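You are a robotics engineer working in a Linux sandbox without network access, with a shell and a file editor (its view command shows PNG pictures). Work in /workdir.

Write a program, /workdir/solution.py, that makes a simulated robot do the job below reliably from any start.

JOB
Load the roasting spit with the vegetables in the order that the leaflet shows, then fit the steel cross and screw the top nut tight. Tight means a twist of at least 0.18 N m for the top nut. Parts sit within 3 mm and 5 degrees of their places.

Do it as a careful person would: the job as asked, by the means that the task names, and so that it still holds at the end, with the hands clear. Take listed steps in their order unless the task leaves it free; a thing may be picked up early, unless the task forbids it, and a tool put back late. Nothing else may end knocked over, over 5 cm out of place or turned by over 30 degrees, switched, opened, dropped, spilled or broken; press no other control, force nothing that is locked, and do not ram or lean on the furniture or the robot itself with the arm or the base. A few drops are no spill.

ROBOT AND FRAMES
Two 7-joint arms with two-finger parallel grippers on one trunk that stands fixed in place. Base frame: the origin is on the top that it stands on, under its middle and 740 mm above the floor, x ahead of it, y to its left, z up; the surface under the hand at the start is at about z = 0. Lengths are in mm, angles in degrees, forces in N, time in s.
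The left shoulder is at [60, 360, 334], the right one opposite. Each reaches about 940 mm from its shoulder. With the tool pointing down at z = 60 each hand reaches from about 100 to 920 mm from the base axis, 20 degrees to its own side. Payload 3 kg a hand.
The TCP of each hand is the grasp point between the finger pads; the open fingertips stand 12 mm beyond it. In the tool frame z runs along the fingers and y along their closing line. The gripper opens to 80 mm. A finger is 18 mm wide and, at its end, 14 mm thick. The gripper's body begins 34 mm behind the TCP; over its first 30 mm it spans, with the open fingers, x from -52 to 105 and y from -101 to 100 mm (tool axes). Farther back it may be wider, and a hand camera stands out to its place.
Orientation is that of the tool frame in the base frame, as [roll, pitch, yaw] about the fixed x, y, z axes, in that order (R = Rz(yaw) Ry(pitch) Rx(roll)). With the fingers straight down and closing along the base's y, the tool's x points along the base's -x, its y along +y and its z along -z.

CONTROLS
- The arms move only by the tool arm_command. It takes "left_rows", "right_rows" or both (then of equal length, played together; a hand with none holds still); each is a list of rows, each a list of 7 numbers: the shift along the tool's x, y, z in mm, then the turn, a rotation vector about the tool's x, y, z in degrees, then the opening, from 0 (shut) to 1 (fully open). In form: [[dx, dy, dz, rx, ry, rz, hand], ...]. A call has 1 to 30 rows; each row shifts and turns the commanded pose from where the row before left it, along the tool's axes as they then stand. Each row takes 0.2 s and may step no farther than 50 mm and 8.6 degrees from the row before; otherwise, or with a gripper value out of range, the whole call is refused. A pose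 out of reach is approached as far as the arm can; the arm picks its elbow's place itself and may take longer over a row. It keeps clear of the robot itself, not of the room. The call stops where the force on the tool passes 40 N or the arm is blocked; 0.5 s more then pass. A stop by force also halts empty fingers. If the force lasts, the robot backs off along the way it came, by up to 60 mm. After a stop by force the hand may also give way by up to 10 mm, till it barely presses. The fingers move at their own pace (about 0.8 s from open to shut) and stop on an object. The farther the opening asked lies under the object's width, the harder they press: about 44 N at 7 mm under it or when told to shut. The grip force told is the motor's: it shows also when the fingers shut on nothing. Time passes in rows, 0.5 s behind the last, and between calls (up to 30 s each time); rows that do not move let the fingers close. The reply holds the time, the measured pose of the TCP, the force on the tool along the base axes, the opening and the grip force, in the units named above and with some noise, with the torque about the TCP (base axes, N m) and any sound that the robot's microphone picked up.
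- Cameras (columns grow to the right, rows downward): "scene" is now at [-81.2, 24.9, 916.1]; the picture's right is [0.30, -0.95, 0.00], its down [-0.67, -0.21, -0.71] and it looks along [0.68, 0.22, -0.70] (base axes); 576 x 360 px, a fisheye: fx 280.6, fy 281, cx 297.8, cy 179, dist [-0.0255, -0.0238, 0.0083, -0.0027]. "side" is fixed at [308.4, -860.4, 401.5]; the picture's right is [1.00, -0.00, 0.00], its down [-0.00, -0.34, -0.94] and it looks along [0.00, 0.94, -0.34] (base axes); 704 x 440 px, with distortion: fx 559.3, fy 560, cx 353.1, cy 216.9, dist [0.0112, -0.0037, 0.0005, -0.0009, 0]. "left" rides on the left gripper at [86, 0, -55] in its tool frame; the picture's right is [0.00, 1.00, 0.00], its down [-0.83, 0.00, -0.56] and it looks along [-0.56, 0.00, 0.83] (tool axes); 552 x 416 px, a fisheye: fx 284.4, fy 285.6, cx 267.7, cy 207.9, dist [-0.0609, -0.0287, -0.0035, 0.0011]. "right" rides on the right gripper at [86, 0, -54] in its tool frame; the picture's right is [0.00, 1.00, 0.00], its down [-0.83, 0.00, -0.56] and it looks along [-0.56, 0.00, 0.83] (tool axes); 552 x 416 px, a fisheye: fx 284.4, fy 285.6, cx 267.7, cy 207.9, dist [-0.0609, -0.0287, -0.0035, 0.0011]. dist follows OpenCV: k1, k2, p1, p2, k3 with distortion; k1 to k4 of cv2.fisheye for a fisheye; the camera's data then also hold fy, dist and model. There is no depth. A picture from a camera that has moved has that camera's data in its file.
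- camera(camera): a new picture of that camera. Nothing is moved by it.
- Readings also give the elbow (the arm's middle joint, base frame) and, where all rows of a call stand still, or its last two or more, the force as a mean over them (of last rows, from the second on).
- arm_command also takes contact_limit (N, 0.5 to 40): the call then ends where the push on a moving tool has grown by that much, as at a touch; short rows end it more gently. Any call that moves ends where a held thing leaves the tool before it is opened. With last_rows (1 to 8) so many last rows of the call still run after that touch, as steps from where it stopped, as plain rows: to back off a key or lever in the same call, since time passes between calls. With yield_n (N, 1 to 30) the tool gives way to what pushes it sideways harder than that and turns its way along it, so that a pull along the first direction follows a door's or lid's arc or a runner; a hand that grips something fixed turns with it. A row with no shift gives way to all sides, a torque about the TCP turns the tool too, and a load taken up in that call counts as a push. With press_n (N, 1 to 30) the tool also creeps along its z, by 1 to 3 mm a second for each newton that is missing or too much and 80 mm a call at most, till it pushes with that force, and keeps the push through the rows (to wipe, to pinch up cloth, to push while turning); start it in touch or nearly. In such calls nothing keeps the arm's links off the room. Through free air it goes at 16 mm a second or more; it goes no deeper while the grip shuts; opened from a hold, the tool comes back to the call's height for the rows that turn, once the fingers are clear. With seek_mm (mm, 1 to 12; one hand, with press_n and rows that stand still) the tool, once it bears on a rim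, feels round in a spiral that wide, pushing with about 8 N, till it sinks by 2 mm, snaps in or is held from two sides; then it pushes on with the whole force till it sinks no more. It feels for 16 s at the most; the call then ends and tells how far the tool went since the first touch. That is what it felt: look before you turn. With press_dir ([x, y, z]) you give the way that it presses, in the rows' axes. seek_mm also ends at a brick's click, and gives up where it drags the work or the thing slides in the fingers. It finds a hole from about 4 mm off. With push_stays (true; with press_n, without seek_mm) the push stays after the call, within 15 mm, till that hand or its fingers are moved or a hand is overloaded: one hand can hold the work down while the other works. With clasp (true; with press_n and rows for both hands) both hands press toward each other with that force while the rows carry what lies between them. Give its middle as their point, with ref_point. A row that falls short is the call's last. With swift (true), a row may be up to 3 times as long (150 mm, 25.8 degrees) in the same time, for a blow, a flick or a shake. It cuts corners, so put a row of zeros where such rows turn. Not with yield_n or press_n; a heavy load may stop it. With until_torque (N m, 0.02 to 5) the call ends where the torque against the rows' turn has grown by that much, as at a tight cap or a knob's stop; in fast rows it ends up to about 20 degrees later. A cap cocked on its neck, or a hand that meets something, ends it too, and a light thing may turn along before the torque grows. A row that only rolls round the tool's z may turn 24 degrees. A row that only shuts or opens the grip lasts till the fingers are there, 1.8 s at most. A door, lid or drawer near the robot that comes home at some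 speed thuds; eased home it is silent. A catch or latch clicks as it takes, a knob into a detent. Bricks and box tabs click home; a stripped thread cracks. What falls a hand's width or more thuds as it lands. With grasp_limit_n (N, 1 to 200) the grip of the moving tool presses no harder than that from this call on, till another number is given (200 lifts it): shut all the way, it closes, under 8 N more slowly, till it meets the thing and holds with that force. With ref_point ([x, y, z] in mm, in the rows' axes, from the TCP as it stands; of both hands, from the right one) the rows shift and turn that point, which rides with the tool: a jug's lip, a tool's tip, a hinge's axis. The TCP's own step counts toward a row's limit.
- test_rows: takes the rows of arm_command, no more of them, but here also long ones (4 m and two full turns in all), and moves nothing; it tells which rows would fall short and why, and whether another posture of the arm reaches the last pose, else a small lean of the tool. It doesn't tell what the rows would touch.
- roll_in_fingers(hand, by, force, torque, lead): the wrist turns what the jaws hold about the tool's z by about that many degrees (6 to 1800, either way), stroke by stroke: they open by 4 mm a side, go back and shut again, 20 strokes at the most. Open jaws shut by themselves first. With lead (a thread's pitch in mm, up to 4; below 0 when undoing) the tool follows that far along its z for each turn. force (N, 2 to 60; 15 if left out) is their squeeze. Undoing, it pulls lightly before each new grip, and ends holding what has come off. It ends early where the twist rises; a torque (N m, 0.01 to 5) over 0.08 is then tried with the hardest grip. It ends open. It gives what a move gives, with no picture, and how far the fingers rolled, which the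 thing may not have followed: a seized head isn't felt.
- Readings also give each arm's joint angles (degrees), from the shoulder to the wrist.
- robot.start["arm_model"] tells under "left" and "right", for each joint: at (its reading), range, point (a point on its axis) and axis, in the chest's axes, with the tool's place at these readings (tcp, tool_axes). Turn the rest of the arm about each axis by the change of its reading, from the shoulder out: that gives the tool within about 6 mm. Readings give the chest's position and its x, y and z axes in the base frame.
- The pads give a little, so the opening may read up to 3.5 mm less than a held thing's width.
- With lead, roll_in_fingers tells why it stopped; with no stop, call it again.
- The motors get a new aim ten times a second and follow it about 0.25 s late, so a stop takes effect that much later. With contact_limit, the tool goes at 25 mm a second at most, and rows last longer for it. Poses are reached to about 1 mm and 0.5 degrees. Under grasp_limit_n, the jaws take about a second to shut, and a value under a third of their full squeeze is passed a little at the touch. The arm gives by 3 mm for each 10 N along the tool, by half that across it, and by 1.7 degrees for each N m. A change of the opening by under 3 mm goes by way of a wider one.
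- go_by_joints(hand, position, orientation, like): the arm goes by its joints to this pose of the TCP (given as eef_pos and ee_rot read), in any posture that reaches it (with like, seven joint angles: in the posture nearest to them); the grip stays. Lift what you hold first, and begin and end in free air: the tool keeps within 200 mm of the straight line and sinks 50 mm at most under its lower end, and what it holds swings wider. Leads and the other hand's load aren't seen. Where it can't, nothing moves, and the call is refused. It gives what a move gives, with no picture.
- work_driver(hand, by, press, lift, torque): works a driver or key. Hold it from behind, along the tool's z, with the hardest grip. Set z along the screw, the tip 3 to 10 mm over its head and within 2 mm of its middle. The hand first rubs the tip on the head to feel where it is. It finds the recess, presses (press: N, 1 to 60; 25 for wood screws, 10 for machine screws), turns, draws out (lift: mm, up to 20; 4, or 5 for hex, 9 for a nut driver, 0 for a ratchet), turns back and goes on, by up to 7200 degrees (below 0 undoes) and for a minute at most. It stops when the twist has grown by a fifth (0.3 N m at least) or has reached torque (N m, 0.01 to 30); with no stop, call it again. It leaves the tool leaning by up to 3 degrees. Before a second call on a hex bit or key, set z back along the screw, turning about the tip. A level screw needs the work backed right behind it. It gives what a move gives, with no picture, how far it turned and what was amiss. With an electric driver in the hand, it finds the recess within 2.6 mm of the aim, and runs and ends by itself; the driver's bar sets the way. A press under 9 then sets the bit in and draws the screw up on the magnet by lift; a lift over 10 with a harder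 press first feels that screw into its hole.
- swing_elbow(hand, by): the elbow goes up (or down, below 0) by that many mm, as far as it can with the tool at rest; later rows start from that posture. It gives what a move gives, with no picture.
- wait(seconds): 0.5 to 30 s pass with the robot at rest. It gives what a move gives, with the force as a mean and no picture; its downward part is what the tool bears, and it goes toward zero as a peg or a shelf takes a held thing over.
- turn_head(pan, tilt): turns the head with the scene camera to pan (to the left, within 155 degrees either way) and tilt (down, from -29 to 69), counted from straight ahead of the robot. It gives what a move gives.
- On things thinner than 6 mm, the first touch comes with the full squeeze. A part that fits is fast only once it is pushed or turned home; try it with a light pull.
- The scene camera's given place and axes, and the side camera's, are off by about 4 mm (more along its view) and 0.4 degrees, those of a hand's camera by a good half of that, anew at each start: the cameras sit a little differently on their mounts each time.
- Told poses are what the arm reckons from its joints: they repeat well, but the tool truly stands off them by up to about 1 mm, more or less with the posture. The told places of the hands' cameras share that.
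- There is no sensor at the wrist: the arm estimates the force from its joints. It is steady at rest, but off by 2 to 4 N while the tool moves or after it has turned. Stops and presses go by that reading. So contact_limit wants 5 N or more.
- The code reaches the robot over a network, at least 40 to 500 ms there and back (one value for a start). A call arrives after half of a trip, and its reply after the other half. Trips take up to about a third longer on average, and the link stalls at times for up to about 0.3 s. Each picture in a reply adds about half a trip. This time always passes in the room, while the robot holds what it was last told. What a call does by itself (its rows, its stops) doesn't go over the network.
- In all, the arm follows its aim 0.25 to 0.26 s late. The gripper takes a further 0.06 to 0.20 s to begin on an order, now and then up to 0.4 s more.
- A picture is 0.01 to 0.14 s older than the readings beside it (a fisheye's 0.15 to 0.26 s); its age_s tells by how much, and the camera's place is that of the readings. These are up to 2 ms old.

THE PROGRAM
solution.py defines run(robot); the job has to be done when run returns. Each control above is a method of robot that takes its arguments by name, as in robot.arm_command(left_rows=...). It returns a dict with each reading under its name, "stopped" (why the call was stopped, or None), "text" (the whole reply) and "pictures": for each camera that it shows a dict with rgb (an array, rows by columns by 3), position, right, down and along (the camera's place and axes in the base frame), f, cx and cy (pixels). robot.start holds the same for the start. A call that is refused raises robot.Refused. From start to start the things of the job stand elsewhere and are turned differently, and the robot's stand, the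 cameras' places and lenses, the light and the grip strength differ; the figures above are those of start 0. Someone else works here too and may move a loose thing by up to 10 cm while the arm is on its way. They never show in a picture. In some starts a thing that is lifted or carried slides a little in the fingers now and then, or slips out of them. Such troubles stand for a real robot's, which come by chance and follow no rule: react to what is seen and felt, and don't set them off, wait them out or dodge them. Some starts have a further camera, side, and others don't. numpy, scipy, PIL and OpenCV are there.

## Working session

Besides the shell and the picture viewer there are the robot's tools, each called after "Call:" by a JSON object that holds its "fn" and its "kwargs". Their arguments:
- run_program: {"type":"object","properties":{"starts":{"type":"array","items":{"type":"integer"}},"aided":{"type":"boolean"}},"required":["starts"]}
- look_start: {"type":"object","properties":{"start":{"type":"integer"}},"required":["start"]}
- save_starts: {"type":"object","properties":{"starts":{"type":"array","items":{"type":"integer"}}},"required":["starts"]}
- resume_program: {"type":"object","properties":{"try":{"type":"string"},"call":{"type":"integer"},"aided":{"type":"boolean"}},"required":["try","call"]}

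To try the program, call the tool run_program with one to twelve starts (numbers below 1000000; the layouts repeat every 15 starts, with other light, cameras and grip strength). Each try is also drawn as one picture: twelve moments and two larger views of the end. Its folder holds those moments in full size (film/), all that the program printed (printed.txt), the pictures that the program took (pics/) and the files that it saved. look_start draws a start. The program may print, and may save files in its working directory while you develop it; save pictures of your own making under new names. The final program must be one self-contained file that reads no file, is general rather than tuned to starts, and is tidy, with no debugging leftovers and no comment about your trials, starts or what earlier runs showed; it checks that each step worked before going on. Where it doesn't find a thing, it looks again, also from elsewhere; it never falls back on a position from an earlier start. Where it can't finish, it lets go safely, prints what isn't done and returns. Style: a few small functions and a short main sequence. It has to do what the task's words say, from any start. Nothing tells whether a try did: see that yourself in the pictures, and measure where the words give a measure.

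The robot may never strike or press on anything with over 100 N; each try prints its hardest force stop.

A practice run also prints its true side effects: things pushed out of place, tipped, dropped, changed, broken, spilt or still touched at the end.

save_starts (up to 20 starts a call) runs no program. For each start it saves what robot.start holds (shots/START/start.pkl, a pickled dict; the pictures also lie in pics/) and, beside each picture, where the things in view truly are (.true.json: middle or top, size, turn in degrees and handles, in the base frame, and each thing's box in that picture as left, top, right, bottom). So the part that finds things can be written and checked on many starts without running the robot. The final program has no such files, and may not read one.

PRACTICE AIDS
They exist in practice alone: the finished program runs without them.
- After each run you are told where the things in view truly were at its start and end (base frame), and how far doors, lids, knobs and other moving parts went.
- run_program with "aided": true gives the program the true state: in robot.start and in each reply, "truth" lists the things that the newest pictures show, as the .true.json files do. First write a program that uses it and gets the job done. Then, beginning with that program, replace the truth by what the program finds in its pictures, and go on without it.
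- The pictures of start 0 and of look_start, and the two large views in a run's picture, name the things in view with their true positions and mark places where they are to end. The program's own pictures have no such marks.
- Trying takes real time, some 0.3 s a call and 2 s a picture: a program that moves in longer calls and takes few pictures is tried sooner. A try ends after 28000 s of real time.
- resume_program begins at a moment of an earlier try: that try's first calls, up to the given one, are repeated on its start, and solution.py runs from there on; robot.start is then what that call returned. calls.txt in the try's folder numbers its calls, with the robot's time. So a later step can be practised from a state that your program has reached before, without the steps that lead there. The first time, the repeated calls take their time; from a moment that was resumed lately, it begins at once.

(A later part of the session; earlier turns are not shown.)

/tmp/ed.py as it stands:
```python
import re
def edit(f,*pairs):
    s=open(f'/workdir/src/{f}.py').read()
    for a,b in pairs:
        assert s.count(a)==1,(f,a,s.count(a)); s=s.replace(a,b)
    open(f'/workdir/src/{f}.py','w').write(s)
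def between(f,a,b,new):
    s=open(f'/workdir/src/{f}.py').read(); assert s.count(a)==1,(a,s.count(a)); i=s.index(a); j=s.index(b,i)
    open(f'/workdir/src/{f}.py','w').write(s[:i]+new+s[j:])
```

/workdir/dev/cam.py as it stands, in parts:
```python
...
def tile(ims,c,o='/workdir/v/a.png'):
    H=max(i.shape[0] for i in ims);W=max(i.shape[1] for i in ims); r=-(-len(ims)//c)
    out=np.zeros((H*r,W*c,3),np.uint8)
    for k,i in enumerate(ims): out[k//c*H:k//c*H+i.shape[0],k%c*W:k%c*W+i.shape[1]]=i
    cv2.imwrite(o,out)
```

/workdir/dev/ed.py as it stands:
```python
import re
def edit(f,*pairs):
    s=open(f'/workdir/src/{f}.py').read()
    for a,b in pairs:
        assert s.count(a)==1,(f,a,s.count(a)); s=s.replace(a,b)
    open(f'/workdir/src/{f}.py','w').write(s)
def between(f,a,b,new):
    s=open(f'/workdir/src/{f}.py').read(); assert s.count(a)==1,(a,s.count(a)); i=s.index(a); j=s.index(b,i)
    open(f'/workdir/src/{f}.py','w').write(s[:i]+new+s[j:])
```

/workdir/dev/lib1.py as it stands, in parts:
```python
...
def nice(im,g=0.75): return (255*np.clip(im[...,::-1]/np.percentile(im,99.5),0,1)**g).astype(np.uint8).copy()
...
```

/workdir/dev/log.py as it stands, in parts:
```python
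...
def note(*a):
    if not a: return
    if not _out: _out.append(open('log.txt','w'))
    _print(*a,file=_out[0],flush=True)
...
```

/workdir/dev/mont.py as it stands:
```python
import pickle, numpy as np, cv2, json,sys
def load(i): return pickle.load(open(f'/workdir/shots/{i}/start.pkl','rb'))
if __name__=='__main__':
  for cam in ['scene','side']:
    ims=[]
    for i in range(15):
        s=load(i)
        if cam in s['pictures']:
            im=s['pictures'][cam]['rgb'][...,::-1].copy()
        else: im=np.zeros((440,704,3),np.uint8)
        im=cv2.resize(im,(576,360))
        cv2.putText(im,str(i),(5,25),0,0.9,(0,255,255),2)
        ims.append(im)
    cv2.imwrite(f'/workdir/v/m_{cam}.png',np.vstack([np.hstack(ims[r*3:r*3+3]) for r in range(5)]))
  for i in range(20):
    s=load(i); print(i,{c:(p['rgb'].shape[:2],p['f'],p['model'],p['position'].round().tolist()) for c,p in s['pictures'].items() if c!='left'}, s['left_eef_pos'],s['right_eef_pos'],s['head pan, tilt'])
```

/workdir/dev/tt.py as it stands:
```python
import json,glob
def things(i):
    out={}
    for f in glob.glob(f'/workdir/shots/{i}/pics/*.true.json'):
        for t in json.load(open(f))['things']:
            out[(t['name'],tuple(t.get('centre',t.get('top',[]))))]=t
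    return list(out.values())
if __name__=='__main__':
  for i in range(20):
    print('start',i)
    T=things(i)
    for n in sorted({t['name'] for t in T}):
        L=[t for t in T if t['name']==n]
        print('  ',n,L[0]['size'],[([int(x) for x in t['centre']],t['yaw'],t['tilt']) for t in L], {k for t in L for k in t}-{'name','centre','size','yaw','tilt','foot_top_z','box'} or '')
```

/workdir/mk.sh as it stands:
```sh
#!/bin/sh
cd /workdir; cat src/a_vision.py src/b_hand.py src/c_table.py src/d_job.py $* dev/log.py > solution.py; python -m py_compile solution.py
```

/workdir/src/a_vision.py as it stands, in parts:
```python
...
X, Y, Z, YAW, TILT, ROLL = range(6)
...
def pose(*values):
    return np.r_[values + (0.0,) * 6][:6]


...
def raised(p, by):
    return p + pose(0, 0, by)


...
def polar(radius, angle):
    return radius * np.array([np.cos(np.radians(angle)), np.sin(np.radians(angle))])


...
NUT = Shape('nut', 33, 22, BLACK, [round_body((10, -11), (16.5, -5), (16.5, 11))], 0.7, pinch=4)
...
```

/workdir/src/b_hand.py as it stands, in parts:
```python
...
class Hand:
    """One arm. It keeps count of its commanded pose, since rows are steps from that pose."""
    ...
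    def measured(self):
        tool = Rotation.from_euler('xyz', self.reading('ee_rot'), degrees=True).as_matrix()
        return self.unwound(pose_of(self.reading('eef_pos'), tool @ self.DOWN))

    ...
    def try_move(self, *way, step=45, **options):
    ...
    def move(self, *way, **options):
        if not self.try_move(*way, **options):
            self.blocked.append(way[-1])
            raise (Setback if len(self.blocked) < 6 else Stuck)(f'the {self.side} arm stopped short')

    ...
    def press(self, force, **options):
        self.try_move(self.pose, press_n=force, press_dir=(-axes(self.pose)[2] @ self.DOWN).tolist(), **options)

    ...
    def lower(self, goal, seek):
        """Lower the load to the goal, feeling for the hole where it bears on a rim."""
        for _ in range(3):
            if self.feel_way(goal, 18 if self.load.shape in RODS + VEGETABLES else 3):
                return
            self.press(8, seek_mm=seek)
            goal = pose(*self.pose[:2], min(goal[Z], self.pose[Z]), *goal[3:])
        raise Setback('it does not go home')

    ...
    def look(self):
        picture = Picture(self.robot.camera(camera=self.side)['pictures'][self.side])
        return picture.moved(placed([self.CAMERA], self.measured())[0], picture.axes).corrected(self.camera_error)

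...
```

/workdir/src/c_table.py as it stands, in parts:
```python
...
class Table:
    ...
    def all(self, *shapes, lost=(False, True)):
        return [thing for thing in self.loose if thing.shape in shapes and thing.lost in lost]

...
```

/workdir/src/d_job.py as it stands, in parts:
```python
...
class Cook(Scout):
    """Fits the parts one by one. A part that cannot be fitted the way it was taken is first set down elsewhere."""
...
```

```bash
cd /workdir && sed -n 1147,1215p runs/018_start53/log.txt | cut -c1-300 | sed 's/q \[.*\] stops/stops/'; ls runs/020_start53 runs/020_start53/film; cat dev/pics2.py
```

```text
INSERT nut right [279.  269.9 194.3  95.5  -0.    0. ] [-0.3  0.  -9.3  0.   0.   0. ]
   #802 1134s/1933 arm_ r  [234.8, 64.5, 224.7] [-179.9, 0.1, -87.5] F [-1.1, -1.9, 0.1] Mz 0.02 w 32.8 32.0 stops so far: 2
   #803 1136s/1937 arm_ r  [279.8, 269.5, 225.1] [-179.8, 0.2, -84.8] F [-1.2, -2.3, -2.2] Mz -0.1 w 32.8 32.1 stops so far: 2
   #804 1137s/1939 arm_ r  [278.7, 269.9, 219.1] [-179.9, 0.1, -84.3] F [-0.8, -1.7, 0.7] Mz -0.06 w 32.8 32.0 stops so far: 2
   #805 camera {'camera': 'right'}
held nut [-0.3  0.  -9.3  0.   0.   0. ] [-2.  0.  2.  0.  0.  0.] 0.52002095453405 False
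pan check [-0.6 -1.4  0.   0.   0.   0. ] 0.40887905920148804
   #806 test_rows right every row is in reach
   #807 1138s/1944 arm_ r  [279.0, 269.5, 225.3] [-179.9, 0.1, -84.4] F [-0.2, -2.0, -1.0] Mz -0.12 w 32.8 32.0 stops so far: 2
   #808 1140s/1948 arm_ r  [234.0, 140.6, 300.1] [179.9, 9.9, -96.9] F [-1.3, -1.6, -0.5] Mz -0.12 w 32.8 31.7 stops so far: 2
   #809 1142s/1951 arm_ r  [198.0, 37.7, 375.2] [-180.0, 20.1, -109.3] F [-0.9, -2.2, -2.6] Mz -0.11 w 32.8 32.2 stops so far: 2
   #810 camera {'camera': 'right'}
   #811 test_rows right every row is in reach
   #812 1144s/1956 arm_ r  [254.3, 146.9, 300.2] [179.8, 10.1, -79.3] F [-1.0, -2.5, -1.1] Mz -0.15 w 32.8 31.9 stops so far: 2
   #813 1146s/1960 arm_ r  [331.1, 285.4, 225.2] [-179.9, -0.2, -49.2] F [-0.9, -1.4, -1.5] Mz -0.03 w 32.8 32.2 stops so far: 2
   #814 camera {'camera': 'right'}
   #815 test_rows right every row is in reach
   #816 1149s/1967 arm_ r  [297.5, 280.5, 224.8] [179.9, -0.1, 30.7] F [0.0, -1.4, -1.6] Mz -0.14 w 32.8 32.2 stops so far: 2
   #817 1150s/1970 go_b r {'hand': 'right', 'position': [297.5, 280.5, 224.8], 'orientation': [179.9, -0.1, 30.7], 'like': [72.9, np.float64(29.05125786478611), 0, 92.9, -11.7, 58.2, -134.1]} [297.3, 280.5, 225.1] [179.9, -0.2, 30.6] F [-0.4, -1.1, -2.6] Mz -0.22 w 32.8 31.7 q [65, 30, 6, 93, -4, 58
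   #818 camera {'camera': 'right'}
      fit pan 1 [278.8 269.5   0.    5.2   0.    0. ] 0.62 True
pan [278.8 270.1   0.    5.8   0.    0.    0.    0.    0.    0.    0.    0. ] 0.3709652731063656 3
   #819 test_rows right every row is in reach
INSERT nut right [278.8 270.4 194.3  95.8  -0.    0. ] [-0.3  0.  -9.3  0.   0.   0. ]
   #820 1155s/1982 arm_ r  [278.5, 269.8, 224.9] [-180.0, 0.2, -84.0] F [0.1, -3.6, -0.2] Mz -0.15 w 32.8 31.7 stops so far: 2
   #821 1156s/1984 arm_ r  [278.4, 269.8, 219.7] [180.0, 0.2, -84.5] F [1.3, -2.3, -0.9] Mz -0.14 w 32.8 31.7 stops so far: 2
   #822 camera {'camera': 'right'}
held nut [-0.3  0.  -9.3  0.   0.   0. ] [0. 0. 0. 0. 2. 0.] 0.5350127531515331 False
pan check [-0.6 -2.   0.   0.   0.   0. ] 0.42411099116996026
   #823 test_rows right every row is in reach
   #824 1158s/1989 arm_ r  [278.3, 270.9, 224.9] [180.0, 0.2, -84.5] F [-0.6, -1.8, 1.2] Mz -0.23 w 32.8 31.9 stops so far: 2
   #825 1159s/1993 arm_ r  [233.3, 140.9, 299.9] [179.8, 9.8, -96.7] F [0.0, -2.1, -0.6] Mz -0.07 w 32.8 32.2 stops so far: 2
   #826 1161s/1996 arm_ r  [197.7, 38.0, 374.6] [-179.7, 19.8, -109.2] F [-0.2, -1.0, -2.4] Mz -0.23 w 32.8 31.6 stops so far: 2
   #827 camera {'camera': 'right'}
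   #828 test_rows right every row is in reach
   #829 1163s/2002 arm_ r  [254.1, 147.9, 299.9] [-180.0, 10.2, -79.1] F [0.4, -2.4, -2.3] Mz -0.17 w 32.8 31.8 stops so far: 2
   #830 1164s/2004 go_b r {'hand': 'right', 'position': [254.1, 147.9, 299.9], 'orientation': [-180.0, 10.2, -79.1], 'like': [68.0, np.float64(-2.541970470992503), 0, 129.1, 6.4, 45.1, -37.1]} [254.0, 147.7, 299.9] [-180.0, 10.2, -79.1] F [0.0, -2.9, -2.2] Mz -0.18 w 32.8 32.0 q [70, -3, -2, 129, 8,
   #831 1166s/2008 arm_ r  [331.0, 287.0, 225.3] [-179.7, 0.0, -49.1] F [-0.5, -2.5, -1.6] Mz -0.07 w 32.8 32.0 stops so far: 2
   #832 camera {'camera': 'right'}
   #833 test_rows right every row is in reach
   #834 1169s/2015 arm_ r  [297.1, 281.7, 225.0] [-179.9, 0.2, 30.6] F [0.2, -2.1, -1.6] Mz -0.08 w 32.8 31.5 stops so far: 2
   #835 1170s/2018 go_b r {'hand': 'right', 'position': [297.1, 281.7, 225.0], 'orientation': [-179.9, 0.2, 30.6], 'like': [72.30000000000001, np.float64(29.458367440650253), 0, 92.6, -9.1, 58.2, -135.6]} [296.9, 281.9, 224.7] [-179.9, 0.1, 30.6] F [-1.4, -1.4, -1.0] Mz -0.25 w 32.8 32.1 q [66, 30, 
   #836 camera {'camera': 'right'}
      fit pan 1 [278.5 269.2   0.    5.3   0.    0. ] 0.58 True
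pan [278.7 270.3   0.    6.2   0.    0.    0.    0.    0.    0.    0.    0. ] 0.36266767276353834 3
   #837 test_rows right every row is in reach
INSERT nut right [278.6 270.6 194.3  96.2  -0.    0. ] [-0.3  0.  -9.3  0.   0.   0. ]
   #838 1176s/2030 arm_ r  [278.1, 271.4, 224.7] [179.7, 0.0, -84.1] F [1.0, -2.7, -1.0] Mz -0.26 w 32.8 32.3 stops so far: 2
   #839 1177s/2031 arm_ r  [278.5, 270.2, 219.5] [179.7, 0.0, -84.0] F [0.3, -3.1, -0.3] Mz -0.05 w 32.8 31.6 stops so far: 2
   #840 camera {'camera': 'right'}
held nut [-0.3  0.  -9.3  0.   0.   0. ] [-2.  0.  2.  0. -2.  0.] 0.5480193022588776 False
pan check [-0.4 -1.8  0.   0.   0.   0. ] 0.3706155238931636
   #841 1180s/2041 arm_ r {'contact_limit': 9} [278.5, 271.0, 196.1] [179.7, 0.1, -84.0] F [-2.3, 1.3, 1.6] Mz -0.11 w 32.8 32.0 stops so far: 2
   #842 1180s/2046 arm_ r {'press_n': 6, 'press_dir': [0.00034906584331009696, -0.001047197296000976, 0.9999993907652447]} [278.5, 271.1, 196.0] [179.7, 0.0, -84.0] F [-2.1, -0.3, 4.5] Mz -0.08 w 32.8 32.4 stops so far: 2
   #843 1204s/2114 roll r {'hand': 'right', 'by': 1080, 'force': 20, 'torque': 0.3, 'lead': 1.25} [279.7, 270.3, 192.4] [179.9, -0.4, -44.0] F [0.0, 0.1, 0.4] Mz -0.08 w 0.0 16.9 q [67, 29, 5, 98, -3, 52, -63] heard: thud stops so far: 2 fingers rolled: 140.0 strokes: 2 stopped: the grip shut on not
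   #844 1206s/2117 roll r {'hand': 'right', 'by': 1080, 'force': 20, 'torque': 0.3, 'lead': 1.25} [279.7, 270.3, 192.4] [179.9, -0.4, -44.0] F [0.3, 0.0, 0.7] Mz -0.13 w 0.0 17.4 stops so far: 2 fingers rolled: 0.0 strokes: 0 stopped: the jaws are shut, and hold nothin
   #845 1208s/2119 roll r {'hand': 'right', 'by': 1080, 'force': 20, 'torque': 0.3, 'lead': 1.25} [279.7, 270.3, 192.4] [179.9, -0.4, -44.0] F [0.8, 0.6, 0.4] Mz -0.1 w 0.0 17.8 stops so far: 2 fingers rolled: 0.0 strokes: 0 stopped: the jaws are shut, and hold nothing
   #846 1210s/2121 roll r {'hand': 'right', 'by': 1080, 'force': 20, 'torque': 0.3, 'lead': 1.25} [279.6, 270.3, 192.4] [179.9, -0.4, -44.0] F [0.6, 0.8, 0.5] Mz -0.02 w 0.0 17.1 stops so far: 2 fingers rolled: 0.0 strokes: 0 stopped: the jaws are shut, and hold nothin
   #847 1212s/2123 roll r {'hand': 'right', 'by': 1080, 'force': 20, 'torque': 0.3, 'lead': 1.25} [279.6, 270.3, 192.4] [179.9, -0.4, -44.0] F [0.3, 0.6, -0.4] Mz -0.06 w 0.0 17.0 stops so far: 2 fingers rolled: 0.0 strokes: 0 stopped: the jaws are shut, and hold nothi
PRINT Stopped: the nut does not get tight. Not fitted: nut
   #848 1213s/2124 arm_ r  [279.4, 269.9, 225.3] [179.9, -0.4, -44.0] F [0.4, 1.8, -0.9] Mz 0.08 w 50.8 0.1 stops so far: 2
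   #849 1215s/2126 arm_ r  [423.2, 123.2, 351.8] [180.0, 4.9, -78.0] F [-0.8, 2.0, -0.7] Mz -0.13 w 50.8 0.0 stops so far: 2
   #850 1217s/2128 arm_ r  [507.0, -43.1, 477.0] [-179.9, 9.9, -112.0] F [-1.2, 0.8, 0.7] Mz -0.05 w 50.8 0.1 stops so far: 2
   #851 1219s/2129 arm_ r  [533.3, -208.9, 604.1] [-180.0, 14.6, -146.0] F [-1.1, 1.6, -0.9] Mz -0.01 w 50.8 0.0 stops so far: 2
   #852 1220s/2131 go_b r {'hand': 'right', 'position': [533.3, -208.9, 604.1], 'orientation': [-180.0, 14.6, -146.0], 'like': [20.099999999999994, np.float64(-16.813635197757897), 0, 100.5, -1.3, 82.1, -13.8]} [533.3, -208.9, 604.0] [180.0, 14.6, -145.9] F [-1.9, 1.3, -0.5] Mz -0.08 w 50.8 0.1 q [1
   #853 1222s/2132 arm_ r  [510.2, -359.9, 730.6] [179.9, 19.9, 179.8] F [-0.4, 1.4, -0.1] Mz -0.13 w 50.8 0.0 stops so far: 2
runs/020_start53:
calls.txt
film
film.png
log.pkl
log.txt
pics
printed.txt
solution.py

runs/020_start53/film:
00_1171s.png
01_1171s.png
02_1171s.png
03_1236s.png
04_1236s.png
05_1236s.png
06_1236s.png
07_1236s.png
08_1236s.png
09_1249s.png
10_1249s.png
11_1249s.png
from vis import *
ims=[]
for a in sys.argv[1:]:
    if '_' in a: r=Run(a); continue
    n=min(k for k in r.ns if k>=int(a)); im=cv2.resize(nice(r.data(n)['rgb']),(552,416)); cv2.putText(im,str(n),(5,20),0,.7,(0,255,0),2); ims.append(im)
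tile(ims,min(3,len(ims)))
```

View /workdir/runs/020_start53/film.png

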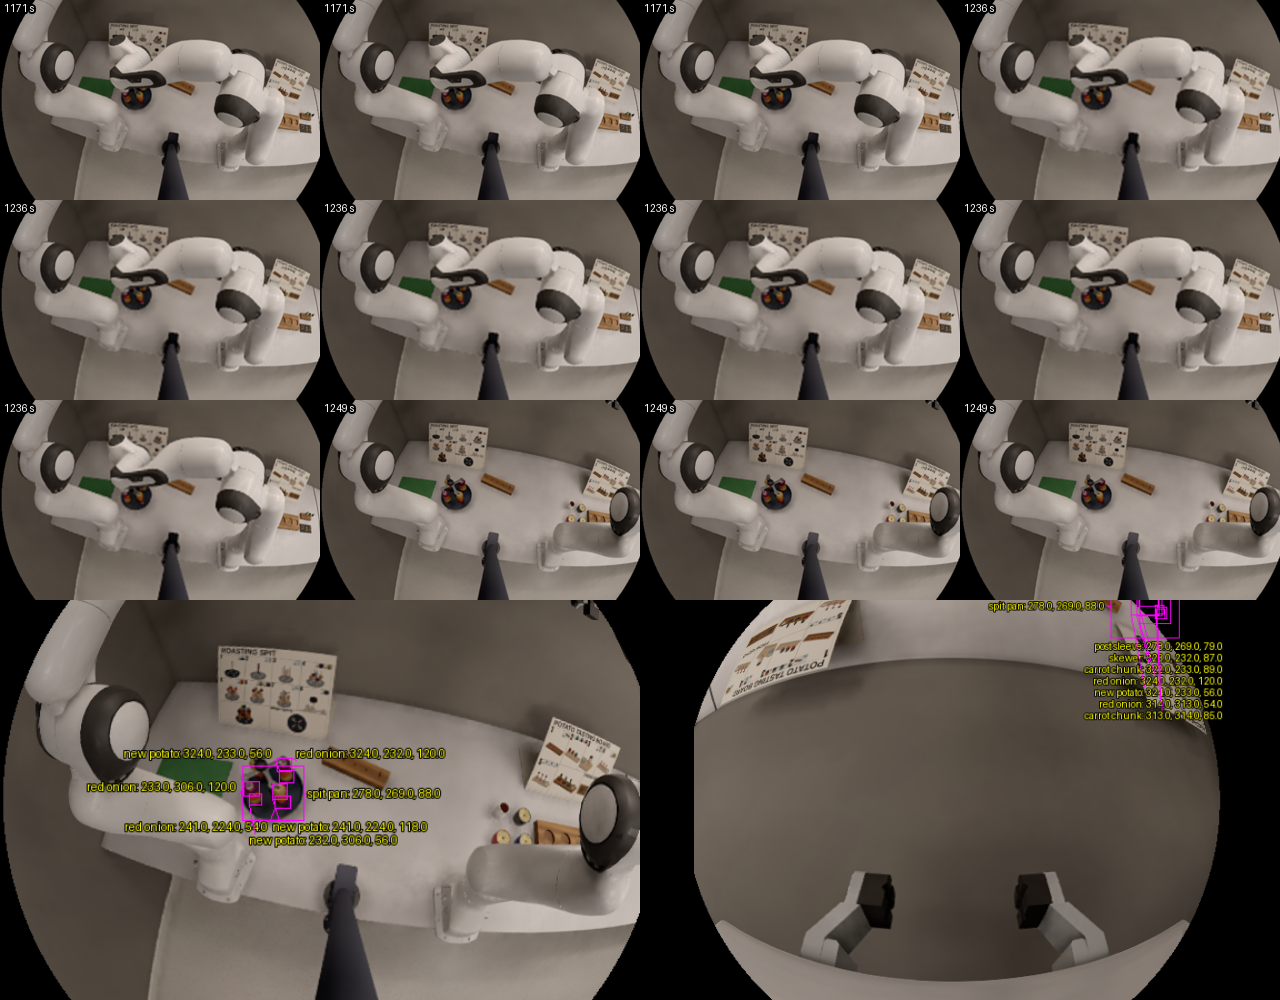

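```bash
cd /workdir && cat > dev/resume_nut.py <<'EOF'
def _bearings(self):
    t=self.table; t.pan=pose(*PANP); t.walls=736,PANP[1]+555,PANP[1]-700; t.fitted=_leaflet()[:-1]; h=self.hand=self.hands[1]
    h.load=t.all(NUT)[0]; h.held=pose(0,0,HELD); h.opening=0; h.grasp=h.pose; h.look(); yaw=h.pose[YAW]
    for dx,dy in (0,2),(0,0),(0,-1),(0,-2),(0,-3),(0,-4),(0,-5),(0,-6),(0,-8),(2,-3.5),(-2,-3.5),(3,-3.5),(-3.5,-3.5):
        p=pose(PANP[0]+dx,PANP[1]+dy,207,yaw); h.move(p); h.move(p); h.try_move(raised(p,-14),step=2,contact_limit=7); note('PROBE',dx,dy,h.measured())
        if dy in(2,0): h.look()
        h.move(p)
Cook.get_bearings=_bearings; _leaflet=leaflet; leaflet=lambda:[]; Cook.clear_hands=lambda s:0
PANP=(278.7,270.6,0,6.2); HELD=-9.1
EOF
./mk.sh dev/resume_nut.py
```

```text
(no output)
```

Call:
{"fn": "resume_program", "kwargs": {"try": "018_start53", "call": 840}}

```text
start 53: the program ran to its end; ended at 1235 s after 55 calls; force stops 0; side effects: sp knob is still touched; picture: runs/021_start53/film.png
truly, at the start (base frame, mm): spit pan middle [278.0, 269.0, 88.0], turned -83.0 degrees; post sleeve middle [389.0, -52.0, 101.0], turned -106.0 degrees; skewer middle [437.0, 106.0, 81.0], turned -106.0 degrees; new potato middle [184.0, 478.0, 27.0], turned -89.0 degrees; carrot chunk middle [258.0, 476.0, 22.0], turned -89.0 degrees; red onion middle [333.0, 474.0, 25.0], turned -89.0 degrees; skewer middle [426.0, 67.0, 81.0], turned -106.0 degrees; red onion middle [325.0, 550.0, 25.0], turned -9.0 degrees; carrot chunk middle [251.0, 552.0, 22.0], turned -9.0 degrees; new potato middle [177.0, 554.0, 27.0], turned -9.0 degrees; skewer middle [415.0, 29.0, 81.0], turned -106.0 degrees; new potato middle [182.0, 630.0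, 27.0], turned 71.0 degrees; carrot chunk middle [256.0, 628.0, 22.0], turned 71.0 degrees; red onion middle [330.0, 626.0, 25.0], turned 71.0 degrees; skewer middle [404.0, -9.0, 81.0], turned -106.0 degrees; red onion middle [323.0, 702.0, 25.0], turned 151.0 degrees
truly, at the end (base frame, mm): spit pan middle [278.0, 269.0, 88.0], turned -83.0 degrees; post sleeve middle [278.0, 269.0, 79.0], turned -69.0 degrees; skewer middle [324.0, 233.0, 87.0], turned -52.0 degrees; new potato middle [241.0, 224.0, 118.0], turned 145.0 degrees; carrot chunk middle [323.0, 233.0, 89.0], turned -143.0 degrees; red onion middle [325.0, 232.0, 120.0], turned -127.0 degrees; skewer middle [242.0, 224.0, 87.0], turned -98.0 degrees; red onion middle [232.0, 307.0, 120.0], turned -92.0 degrees; carrot chunk middle [242.0, 224.0, 85.0], turned 175.0 degrees; new potato middle [315.0, 315.0, 118.0], turned -18.0 degrees; skewer middle [232.0, 306.0, 87.0], turned -38.0 degrees; new potato middle [325.0, 233.0, 56.0], turned -17.0 degrees; carrot chunk middle [231.0, 306.0, 89.0], turned 66.0 degrees; red onion middle [242.0, 224.0, 54.0], turned -44.0 degrees; skewer middle [314.0, 314.0, 87.0], turned -98.0 degrees; red onion middle [314.0, 313.0, 54.0], turned -121.0 degrees
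Done: the spit is loaded and its nut is tight.
```

```bash
cd /workdir && grep -E 'PROBE|camera' runs/021_start53/log.txt; cd dev; python pics2.py 021_start53 1 5 10
```

```text
   #1 camera {'camera': 'right'}
PROBE 0 2 [278.  272.2 200.1  95.9   0.1  -0. ]
   #5 camera {'camera': 'right'}
PROBE 0 0 [278.7 270.5 200.1  95.9   0.1   0. ]
   #10 camera {'camera': 'right'}
PROBE 0 -1 [278.5 269.6 200.1  95.9   0.1   0. ]
PROBE 0 -2 [279.1 268.8 200.   95.9   0.1  -0. ]
PROBE 0 -3 [278.2 267.4 200.2  95.9   0.1  -0. ]
PROBE 0 -4 [279.1 267.1 200.   95.9   0.1  -0. ]
PROBE 0 -5 [278.9 265.6 200.1  95.9   0.1  -0. ]
PROBE 0 -6 [278.6 264.8 200.2  95.9   0.    0.1]
PROBE 0 -8 [278.9 262.5 200.1  96.    0.    0.1]
PROBE 2 -3.5 [280.5 267.4 200.2  95.9   0.    0.1]
PROBE -2 -3.5 [276.7 267.  200.1  95.9   0.    0.1]
PROBE 3 -3.5 [281.8 267.2 200.4  95.9   0.   -0.4]
PROBE -3.5 -3.5 [275.3 267.2 200.1  95.9   0.    0.1]Traceback (most recent call last):
  File "/workdir/dev/pics2.py", line 4, in <module>
    if '_' in a: r=Run(a); continue
                   ~~~^^^
  File "/workdir/dev/vis.py", line 18, in __init__
    cams=[l for l in s.log if l[1]=='camera']; assert len(fs)==len(cams),(len(fs),len(cams))
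                                                      ^^^^^^^^^^^^^^^^^^
AssertionError: (4, 3)
```

View /workdir/v/a.png

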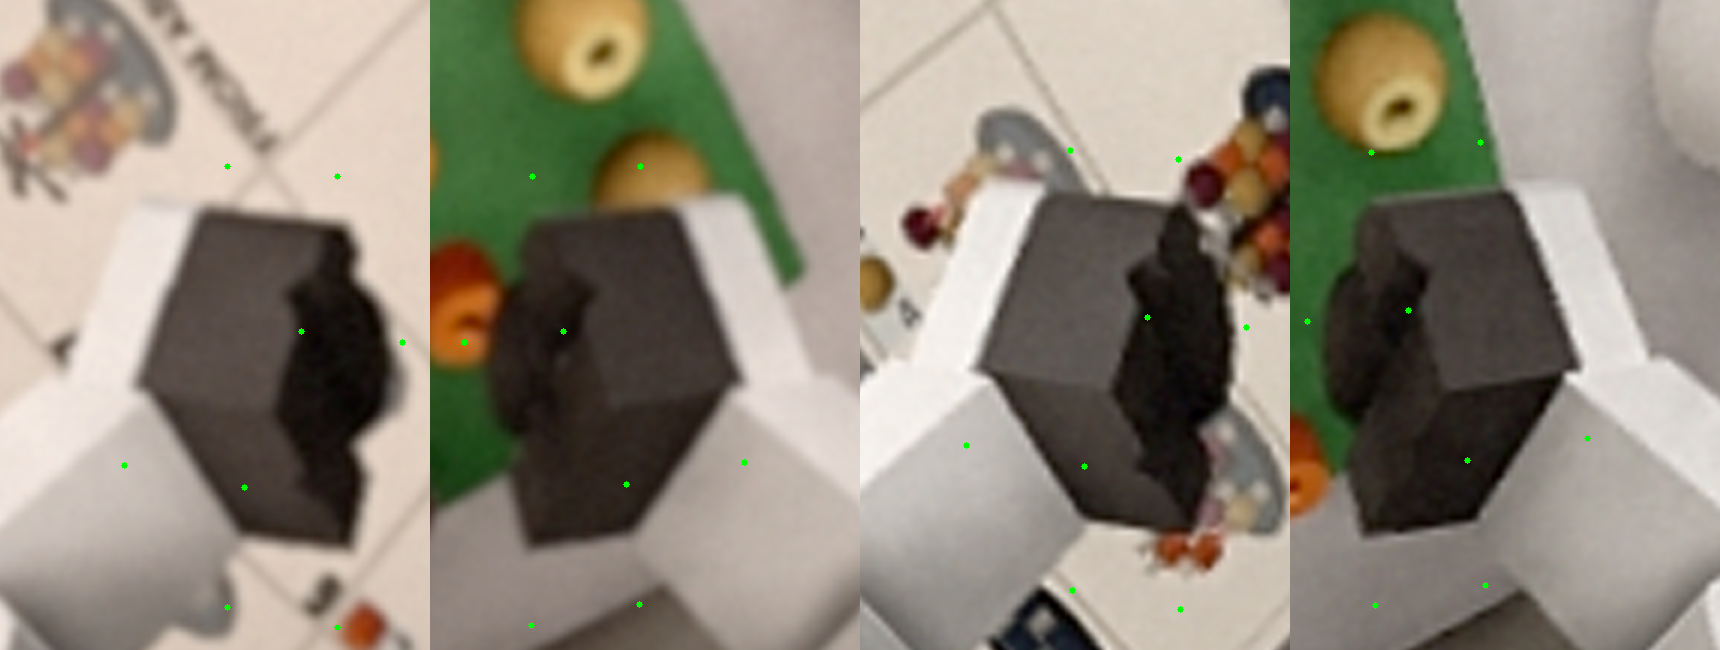

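```bash
cd /workdir && ls runs/021_start53/pics; ls runs/018_start53/pics | tail -4; cd dev; python - <<'EOF'
from vis import *
fs=sorted(glob.glob('/workdir/runs/018_start53/pics/*.png'))[-1:]+sorted(glob.glob('/workdir/runs/021_start53/pics/*.png'))
ims=[cv2.resize(nice(cv2.imread(f)[...,::-1].copy())[130:400,130:410],None,fx=2,fy=2) for f in fs]
tile(ims,3)
EOF
```

```text
901_right.json
901_right.png
902_right.json
902_right.png
906_right.json
906_right.png
911_right.json
911_right.png
896_right.json
896_right.png
900_right.json
900_right.png
```

View /workdir/v/a.png

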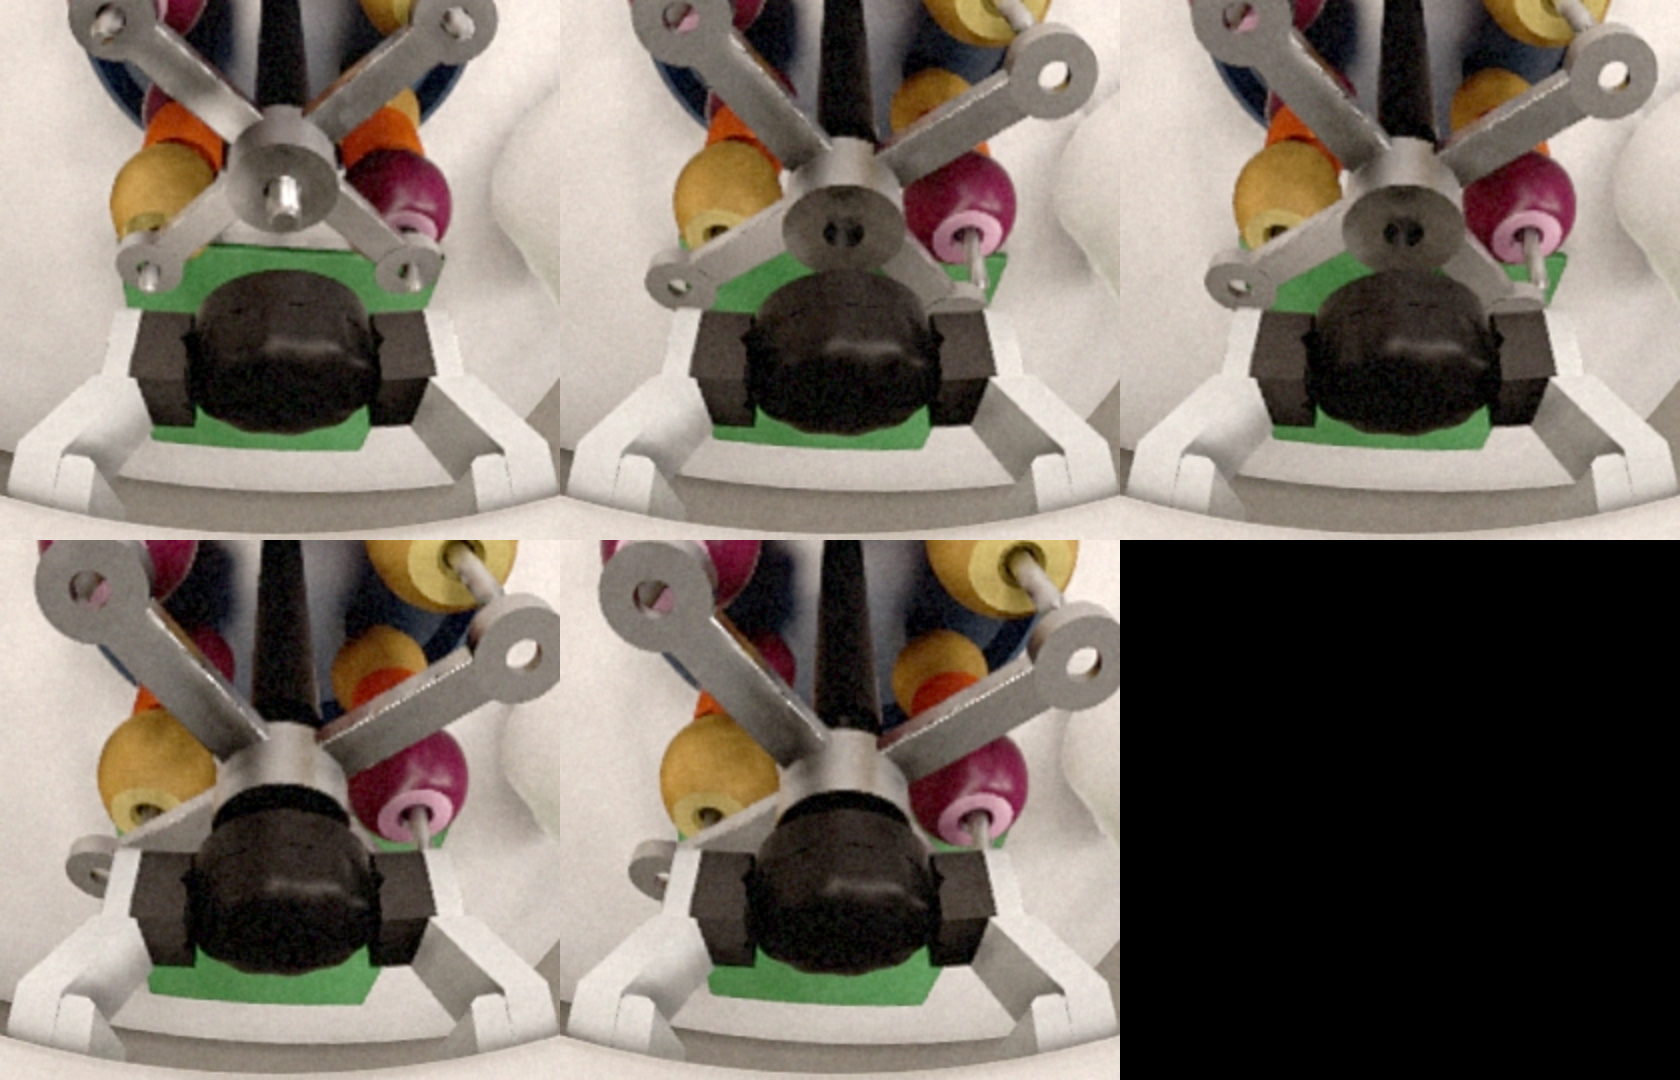

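```bash
cd /workdir/dev && python - <<'EOF'
from ed import *
edit('b_hand',('''            self.press(8, seek_mm=seek)
''','''            rim = self.pose[Z]
            self.press(8, seek_mm=seek)
            if self.pose[Z] > rim - 1:
                break
'''))
EOF
cat > probe_nut.py <<'EOF'
_leaflet=leaflet
leaflet=lambda:_leaflet()[:1]+_leaflet()[-2:]
_lower=Hand.lower; _n=[0]
def _probing(h,goal,seek):
    if h.load.shape is NUT and not _n[0]:
        _n[0]=1; k=int(h.robot.start['pictures']['scene']['rgb'].sum())%360
        for dx,dy in (0,-4),(0,-3),(0,-2),(0,2),(0,3),(0,4),(-3,0),(-2,0),(2,0),(3,0):
            p=goal+pose(dx,dy,8); h.move(p); h.move(p); h.try_move(raised(p,-12),step=2,contact_limit=7); note('PROBE',dx,dy,h.measured(),h.measured()-goal)
            h.move(p)
        goal=goal+pose(*polar(3.8,k)); h.move(raised(goal,10)); note('PROBE OFFSET',polar(3.8,k))
    _lower(h,goal,seek)
Hand.lower=_probing
EOF
cd ..; ./mk.sh dev/probe_nut.py
```

```text
(no output)
```

Call:
{"fn": "run_program", "kwargs": {"starts": [53,3,7], "aided": true}}

```text
start 53: the program ran to its end; ended at 421 s after 179 calls; force stops 0; side effects: none; picture: runs/022_start53/film.png
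truly, at the start (base frame, mm): spit pan middle [278.0, 269.0, 88.0], turned -83.0 degrees; post sleeve middle [389.0, -52.0, 101.0], turned -106.0 degrees; skewer middle [437.0, 106.0, 81.0], turned -106.0 degrees; new potato middle [184.0, 478.0, 27.0], turned -89.0 degrees; carrot chunk middle [258.0, 476.0, 22.0], turned -89.0 degrees; red onion middle [333.0, 474.0, 25.0], turned -89.0 degrees; skewer middle [426.0, 67.0, 81.0], turned -106.0 degrees; red onion middle [325.0, 550.0, 25.0], turned -9.0 degrees; carrot chunk middle [251.0, 552.0, 22.0], turned -9.0 degrees; new potato middle [177.0, 554.0, 27.0], turned -9.0 degrees; skewer middle [415.0, 29.0, 81.0], turned -106.0 degrees; new potato middle [182.0, 630.0, 27.0], turned 71.0 degrees; carrot chunk middle [256.0, 628.0, 22.0], turned 71.0 degrees; red onion middle [330.0, 626.0, 25.0], turned 71.0 degrees; skewer middle [404.0, -9.0, 81.0], turned -106.0 degrees; red onion middle [323.0, 702.0, 25.0], turned 151.0 degrees
truly, at the end (base frame, mm): spit pan middle [277.0, 270.0, 88.0], turned -82.0 degrees; post sleeve middle [276.0, 270.0, 79.0], turned -82.0 degrees; skewer middle [437.0, 106.0, 81.0], turned -106.0 degrees; new potato middle [184.0, 478.0, 27.0], turned -89.0 degrees; carrot chunk middle [258.0, 476.0, 22.0], turned -89.0 degrees; red onion middle [333.0, 474.0, 25.0], turned -89.0 degrees; skewer middle [426.0, 67.0, 81.0], turned -106.0 degrees; red onion middle [325.0, 550.0, 25.0], turned -9.0 degrees; carrot chunk middle [251.0, 552.0, 22.0], turned -9.0 degrees; new potato middle [177.0, 554.0, 27.0], turned -9.0 degrees; skewer middle [415.0, 29.0, 81.0], turned -106.0 degrees; new potato middle [182.0, 630.0, 27.0], turned 71.0 degrees; carrot chunk middle [256.0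, 628.0, 22.0], turned 71.0 degrees; red onion middle [330.0, 626.0, 25.0], turned 71.0 degrees; skewer middle [404.0, -9.0, 81.0], turned -106.0 degrees; red onion middle [323.0, 702.0, 25.0], turned 151.0 degrees
Done: the spit is loaded and its nut is tight.

start 3: the program ran to its end; ended at 491 s after 201 calls; force stops 0; side effects: none; picture: runs/022_start3/film.png
truly, at the start (base frame, mm): spit pan middle [287.0, -13.0, 88.0], turned -81.0 degrees; post sleeve middle [413.0, -355.0, 101.0], turned -81.0 degrees; skewer middle [390.0, -191.0, 81.0], turned -81.0 degrees; new potato middle [242.0, 223.0, 27.0], turned -102.0 degrees; carrot chunk middle [314.0, 205.0, 22.0], turned -102.0 degrees; red onion middle [386.0, 188.0, 25.0], turned -102.0 degrees; skewer middle [396.0, -231.0, 81.0], turned -81.0 degrees; red onion middle [395.0, 263.0, 25.0], turned -22.0 degrees; carrot chunk middle [323.0, 281.0, 22.0], turned -22.0 degrees; new potato middle [251.0, 299.0, 27.0], turned -22.0 degrees; skewer middle [402.0, -270.0, 81.0], turned -81.0 degrees; new potato middle [273.0, 372.0, 27.0], turned 58.0 degrees; carrot chunk middle [345.0, 354.0, 22.0], turned 58.0 degrees; red onion middle [416.0, 336.0, 25.0], turned 58.0 degrees; skewer middle [408.0, -310.0, 81.0], turned -81.0 degrees; red onion middle [426.0, 412.0, 25.0], turned 138.0 degrees
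truly, at the end (base frame, mm): spit pan middle [287.0, -13.0, 88.0], turned -81.0 degrees; post sleeve middle [287.0, -13.0, 79.0], turned -51.0 degrees; skewer middle [389.0, -192.0, 81.0], turned -81.0 degrees; new potato middle [242.0, 223.0, 27.0], turned -102.0 degrees; carrot chunk middle [314.0, 205.0, 22.0], turned -102.0 degrees; red onion middle [386.0, 188.0, 25.0], turned -102.0 degrees; skewer middle [396.0, -231.0, 81.0], turned -81.0 degrees; red onion middle [395.0, 263.0, 25.0], turned -22.0 degrees; carrot chunk middle [323.0, 281.0, 22.0], turned -22.0 degrees; new potato middle [251.0, 299.0, 27.0], turned -22.0 degrees; skewer middle [402.0, -271.0, 81.0], turned -81.0 degrees; new potato middle [273.0, 372.0, 27.0], turned 58.0 degrees; carrot chunk middle [345.0, 354.0, 22.0], turned 58.0 degrees; red onion middle [416.0, 336.0, 25.0], turned 58.0 degrees; skewer middle [406.0, -310.0, 81.0], turned -81.0 degrees; red onion middle [426.0, 412.0, 25.0], turned 138.0 degrees
Done: the spit is loaded and its nut is tight.

start 7: the program ran to its end; ended at 513 s after 199 calls; force stops 0; side effects: none; picture: runs/022_start7/film.png
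truly, at the start (base frame, mm): spit pan middle [318.0, 265.0, 88.0], turned -92.0 degrees; post sleeve middle [431.0, -64.0, 101.0], turned -88.0 degrees; skewer middle [426.0, 102.0, 81.0], turned -88.0 degrees; new potato middle [229.0, 459.0, 27.0], turned -72.0 degrees; carrot chunk middle [300.0, 478.0, 22.0], turned -72.0 degrees; red onion middle [371.0, 498.0, 25.0], turned -72.0 degrees; skewer middle [428.0, 62.0, 81.0], turned -88.0 degrees; red onion middle [343.0, 568.0, 25.0], turned 8.0 degrees; carrot chunk middle [271.0, 549.0, 22.0], turned 8.0 degrees; new potato middle [200.0, 529.0, 27.0], turned 8.0 degrees; skewer middle [429.0, 22.0, 81.0], turned -88.0 degrees; new potato middle [183.0, 603.0, 27.0], turned 88.0 degrees; carrot chunk middle [254.0, 623.0, 22.0], turned 88.0 degrees; red onion middle [326.0, 642.0, 25.0], turned 88.0 degrees; skewer middle [431.0, -18.0, 81.0], turned -88.0 degrees; red onion middle [297.0, 713.0, 25.0], turned 168.0 degrees
truly, at the end (base frame, mm): spit pan middle [384.0, 273.0, 88.0], turned -95.0 degrees; post sleeve middle [384.0, 272.0, 79.0], turned -96.0 degrees; skewer middle [426.0, 102.0, 81.0], turned -88.0 degrees; new potato middle [229.0, 459.0, 27.0], turned -72.0 degrees; carrot chunk middle [300.0, 478.0, 22.0], turned -72.0 degrees; red onion middle [371.0, 498.0, 25.0], turned -72.0 degrees; skewer middle [428.0, 62.0, 81.0], turned -88.0 degrees; red onion middle [343.0, 568.0, 25.0], turned 8.0 degrees; carrot chunk middle [271.0, 549.0, 22.0], turned 8.0 degrees; new potato middle [200.0, 529.0, 27.0], turned 8.0 degrees; skewer middle [429.0, 22.0, 81.0], turned -88.0 degrees; new potato middle [183.0, 603.0, 27.0], turned 88.0 degrees; carrot chunk middle [254.0, 623.0, 22.0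], turned 88.0 degrees; red onion middle [326.0, 642.0, 25.0], turned 88.0 degrees; skewer middle [431.0, -18.0, 81.0], turned -88.0 degrees; red onion middle [297.0, 713.0, 25.0], turned 168.0 degrees
Done: the spit is loaded and its nut is tight.
```

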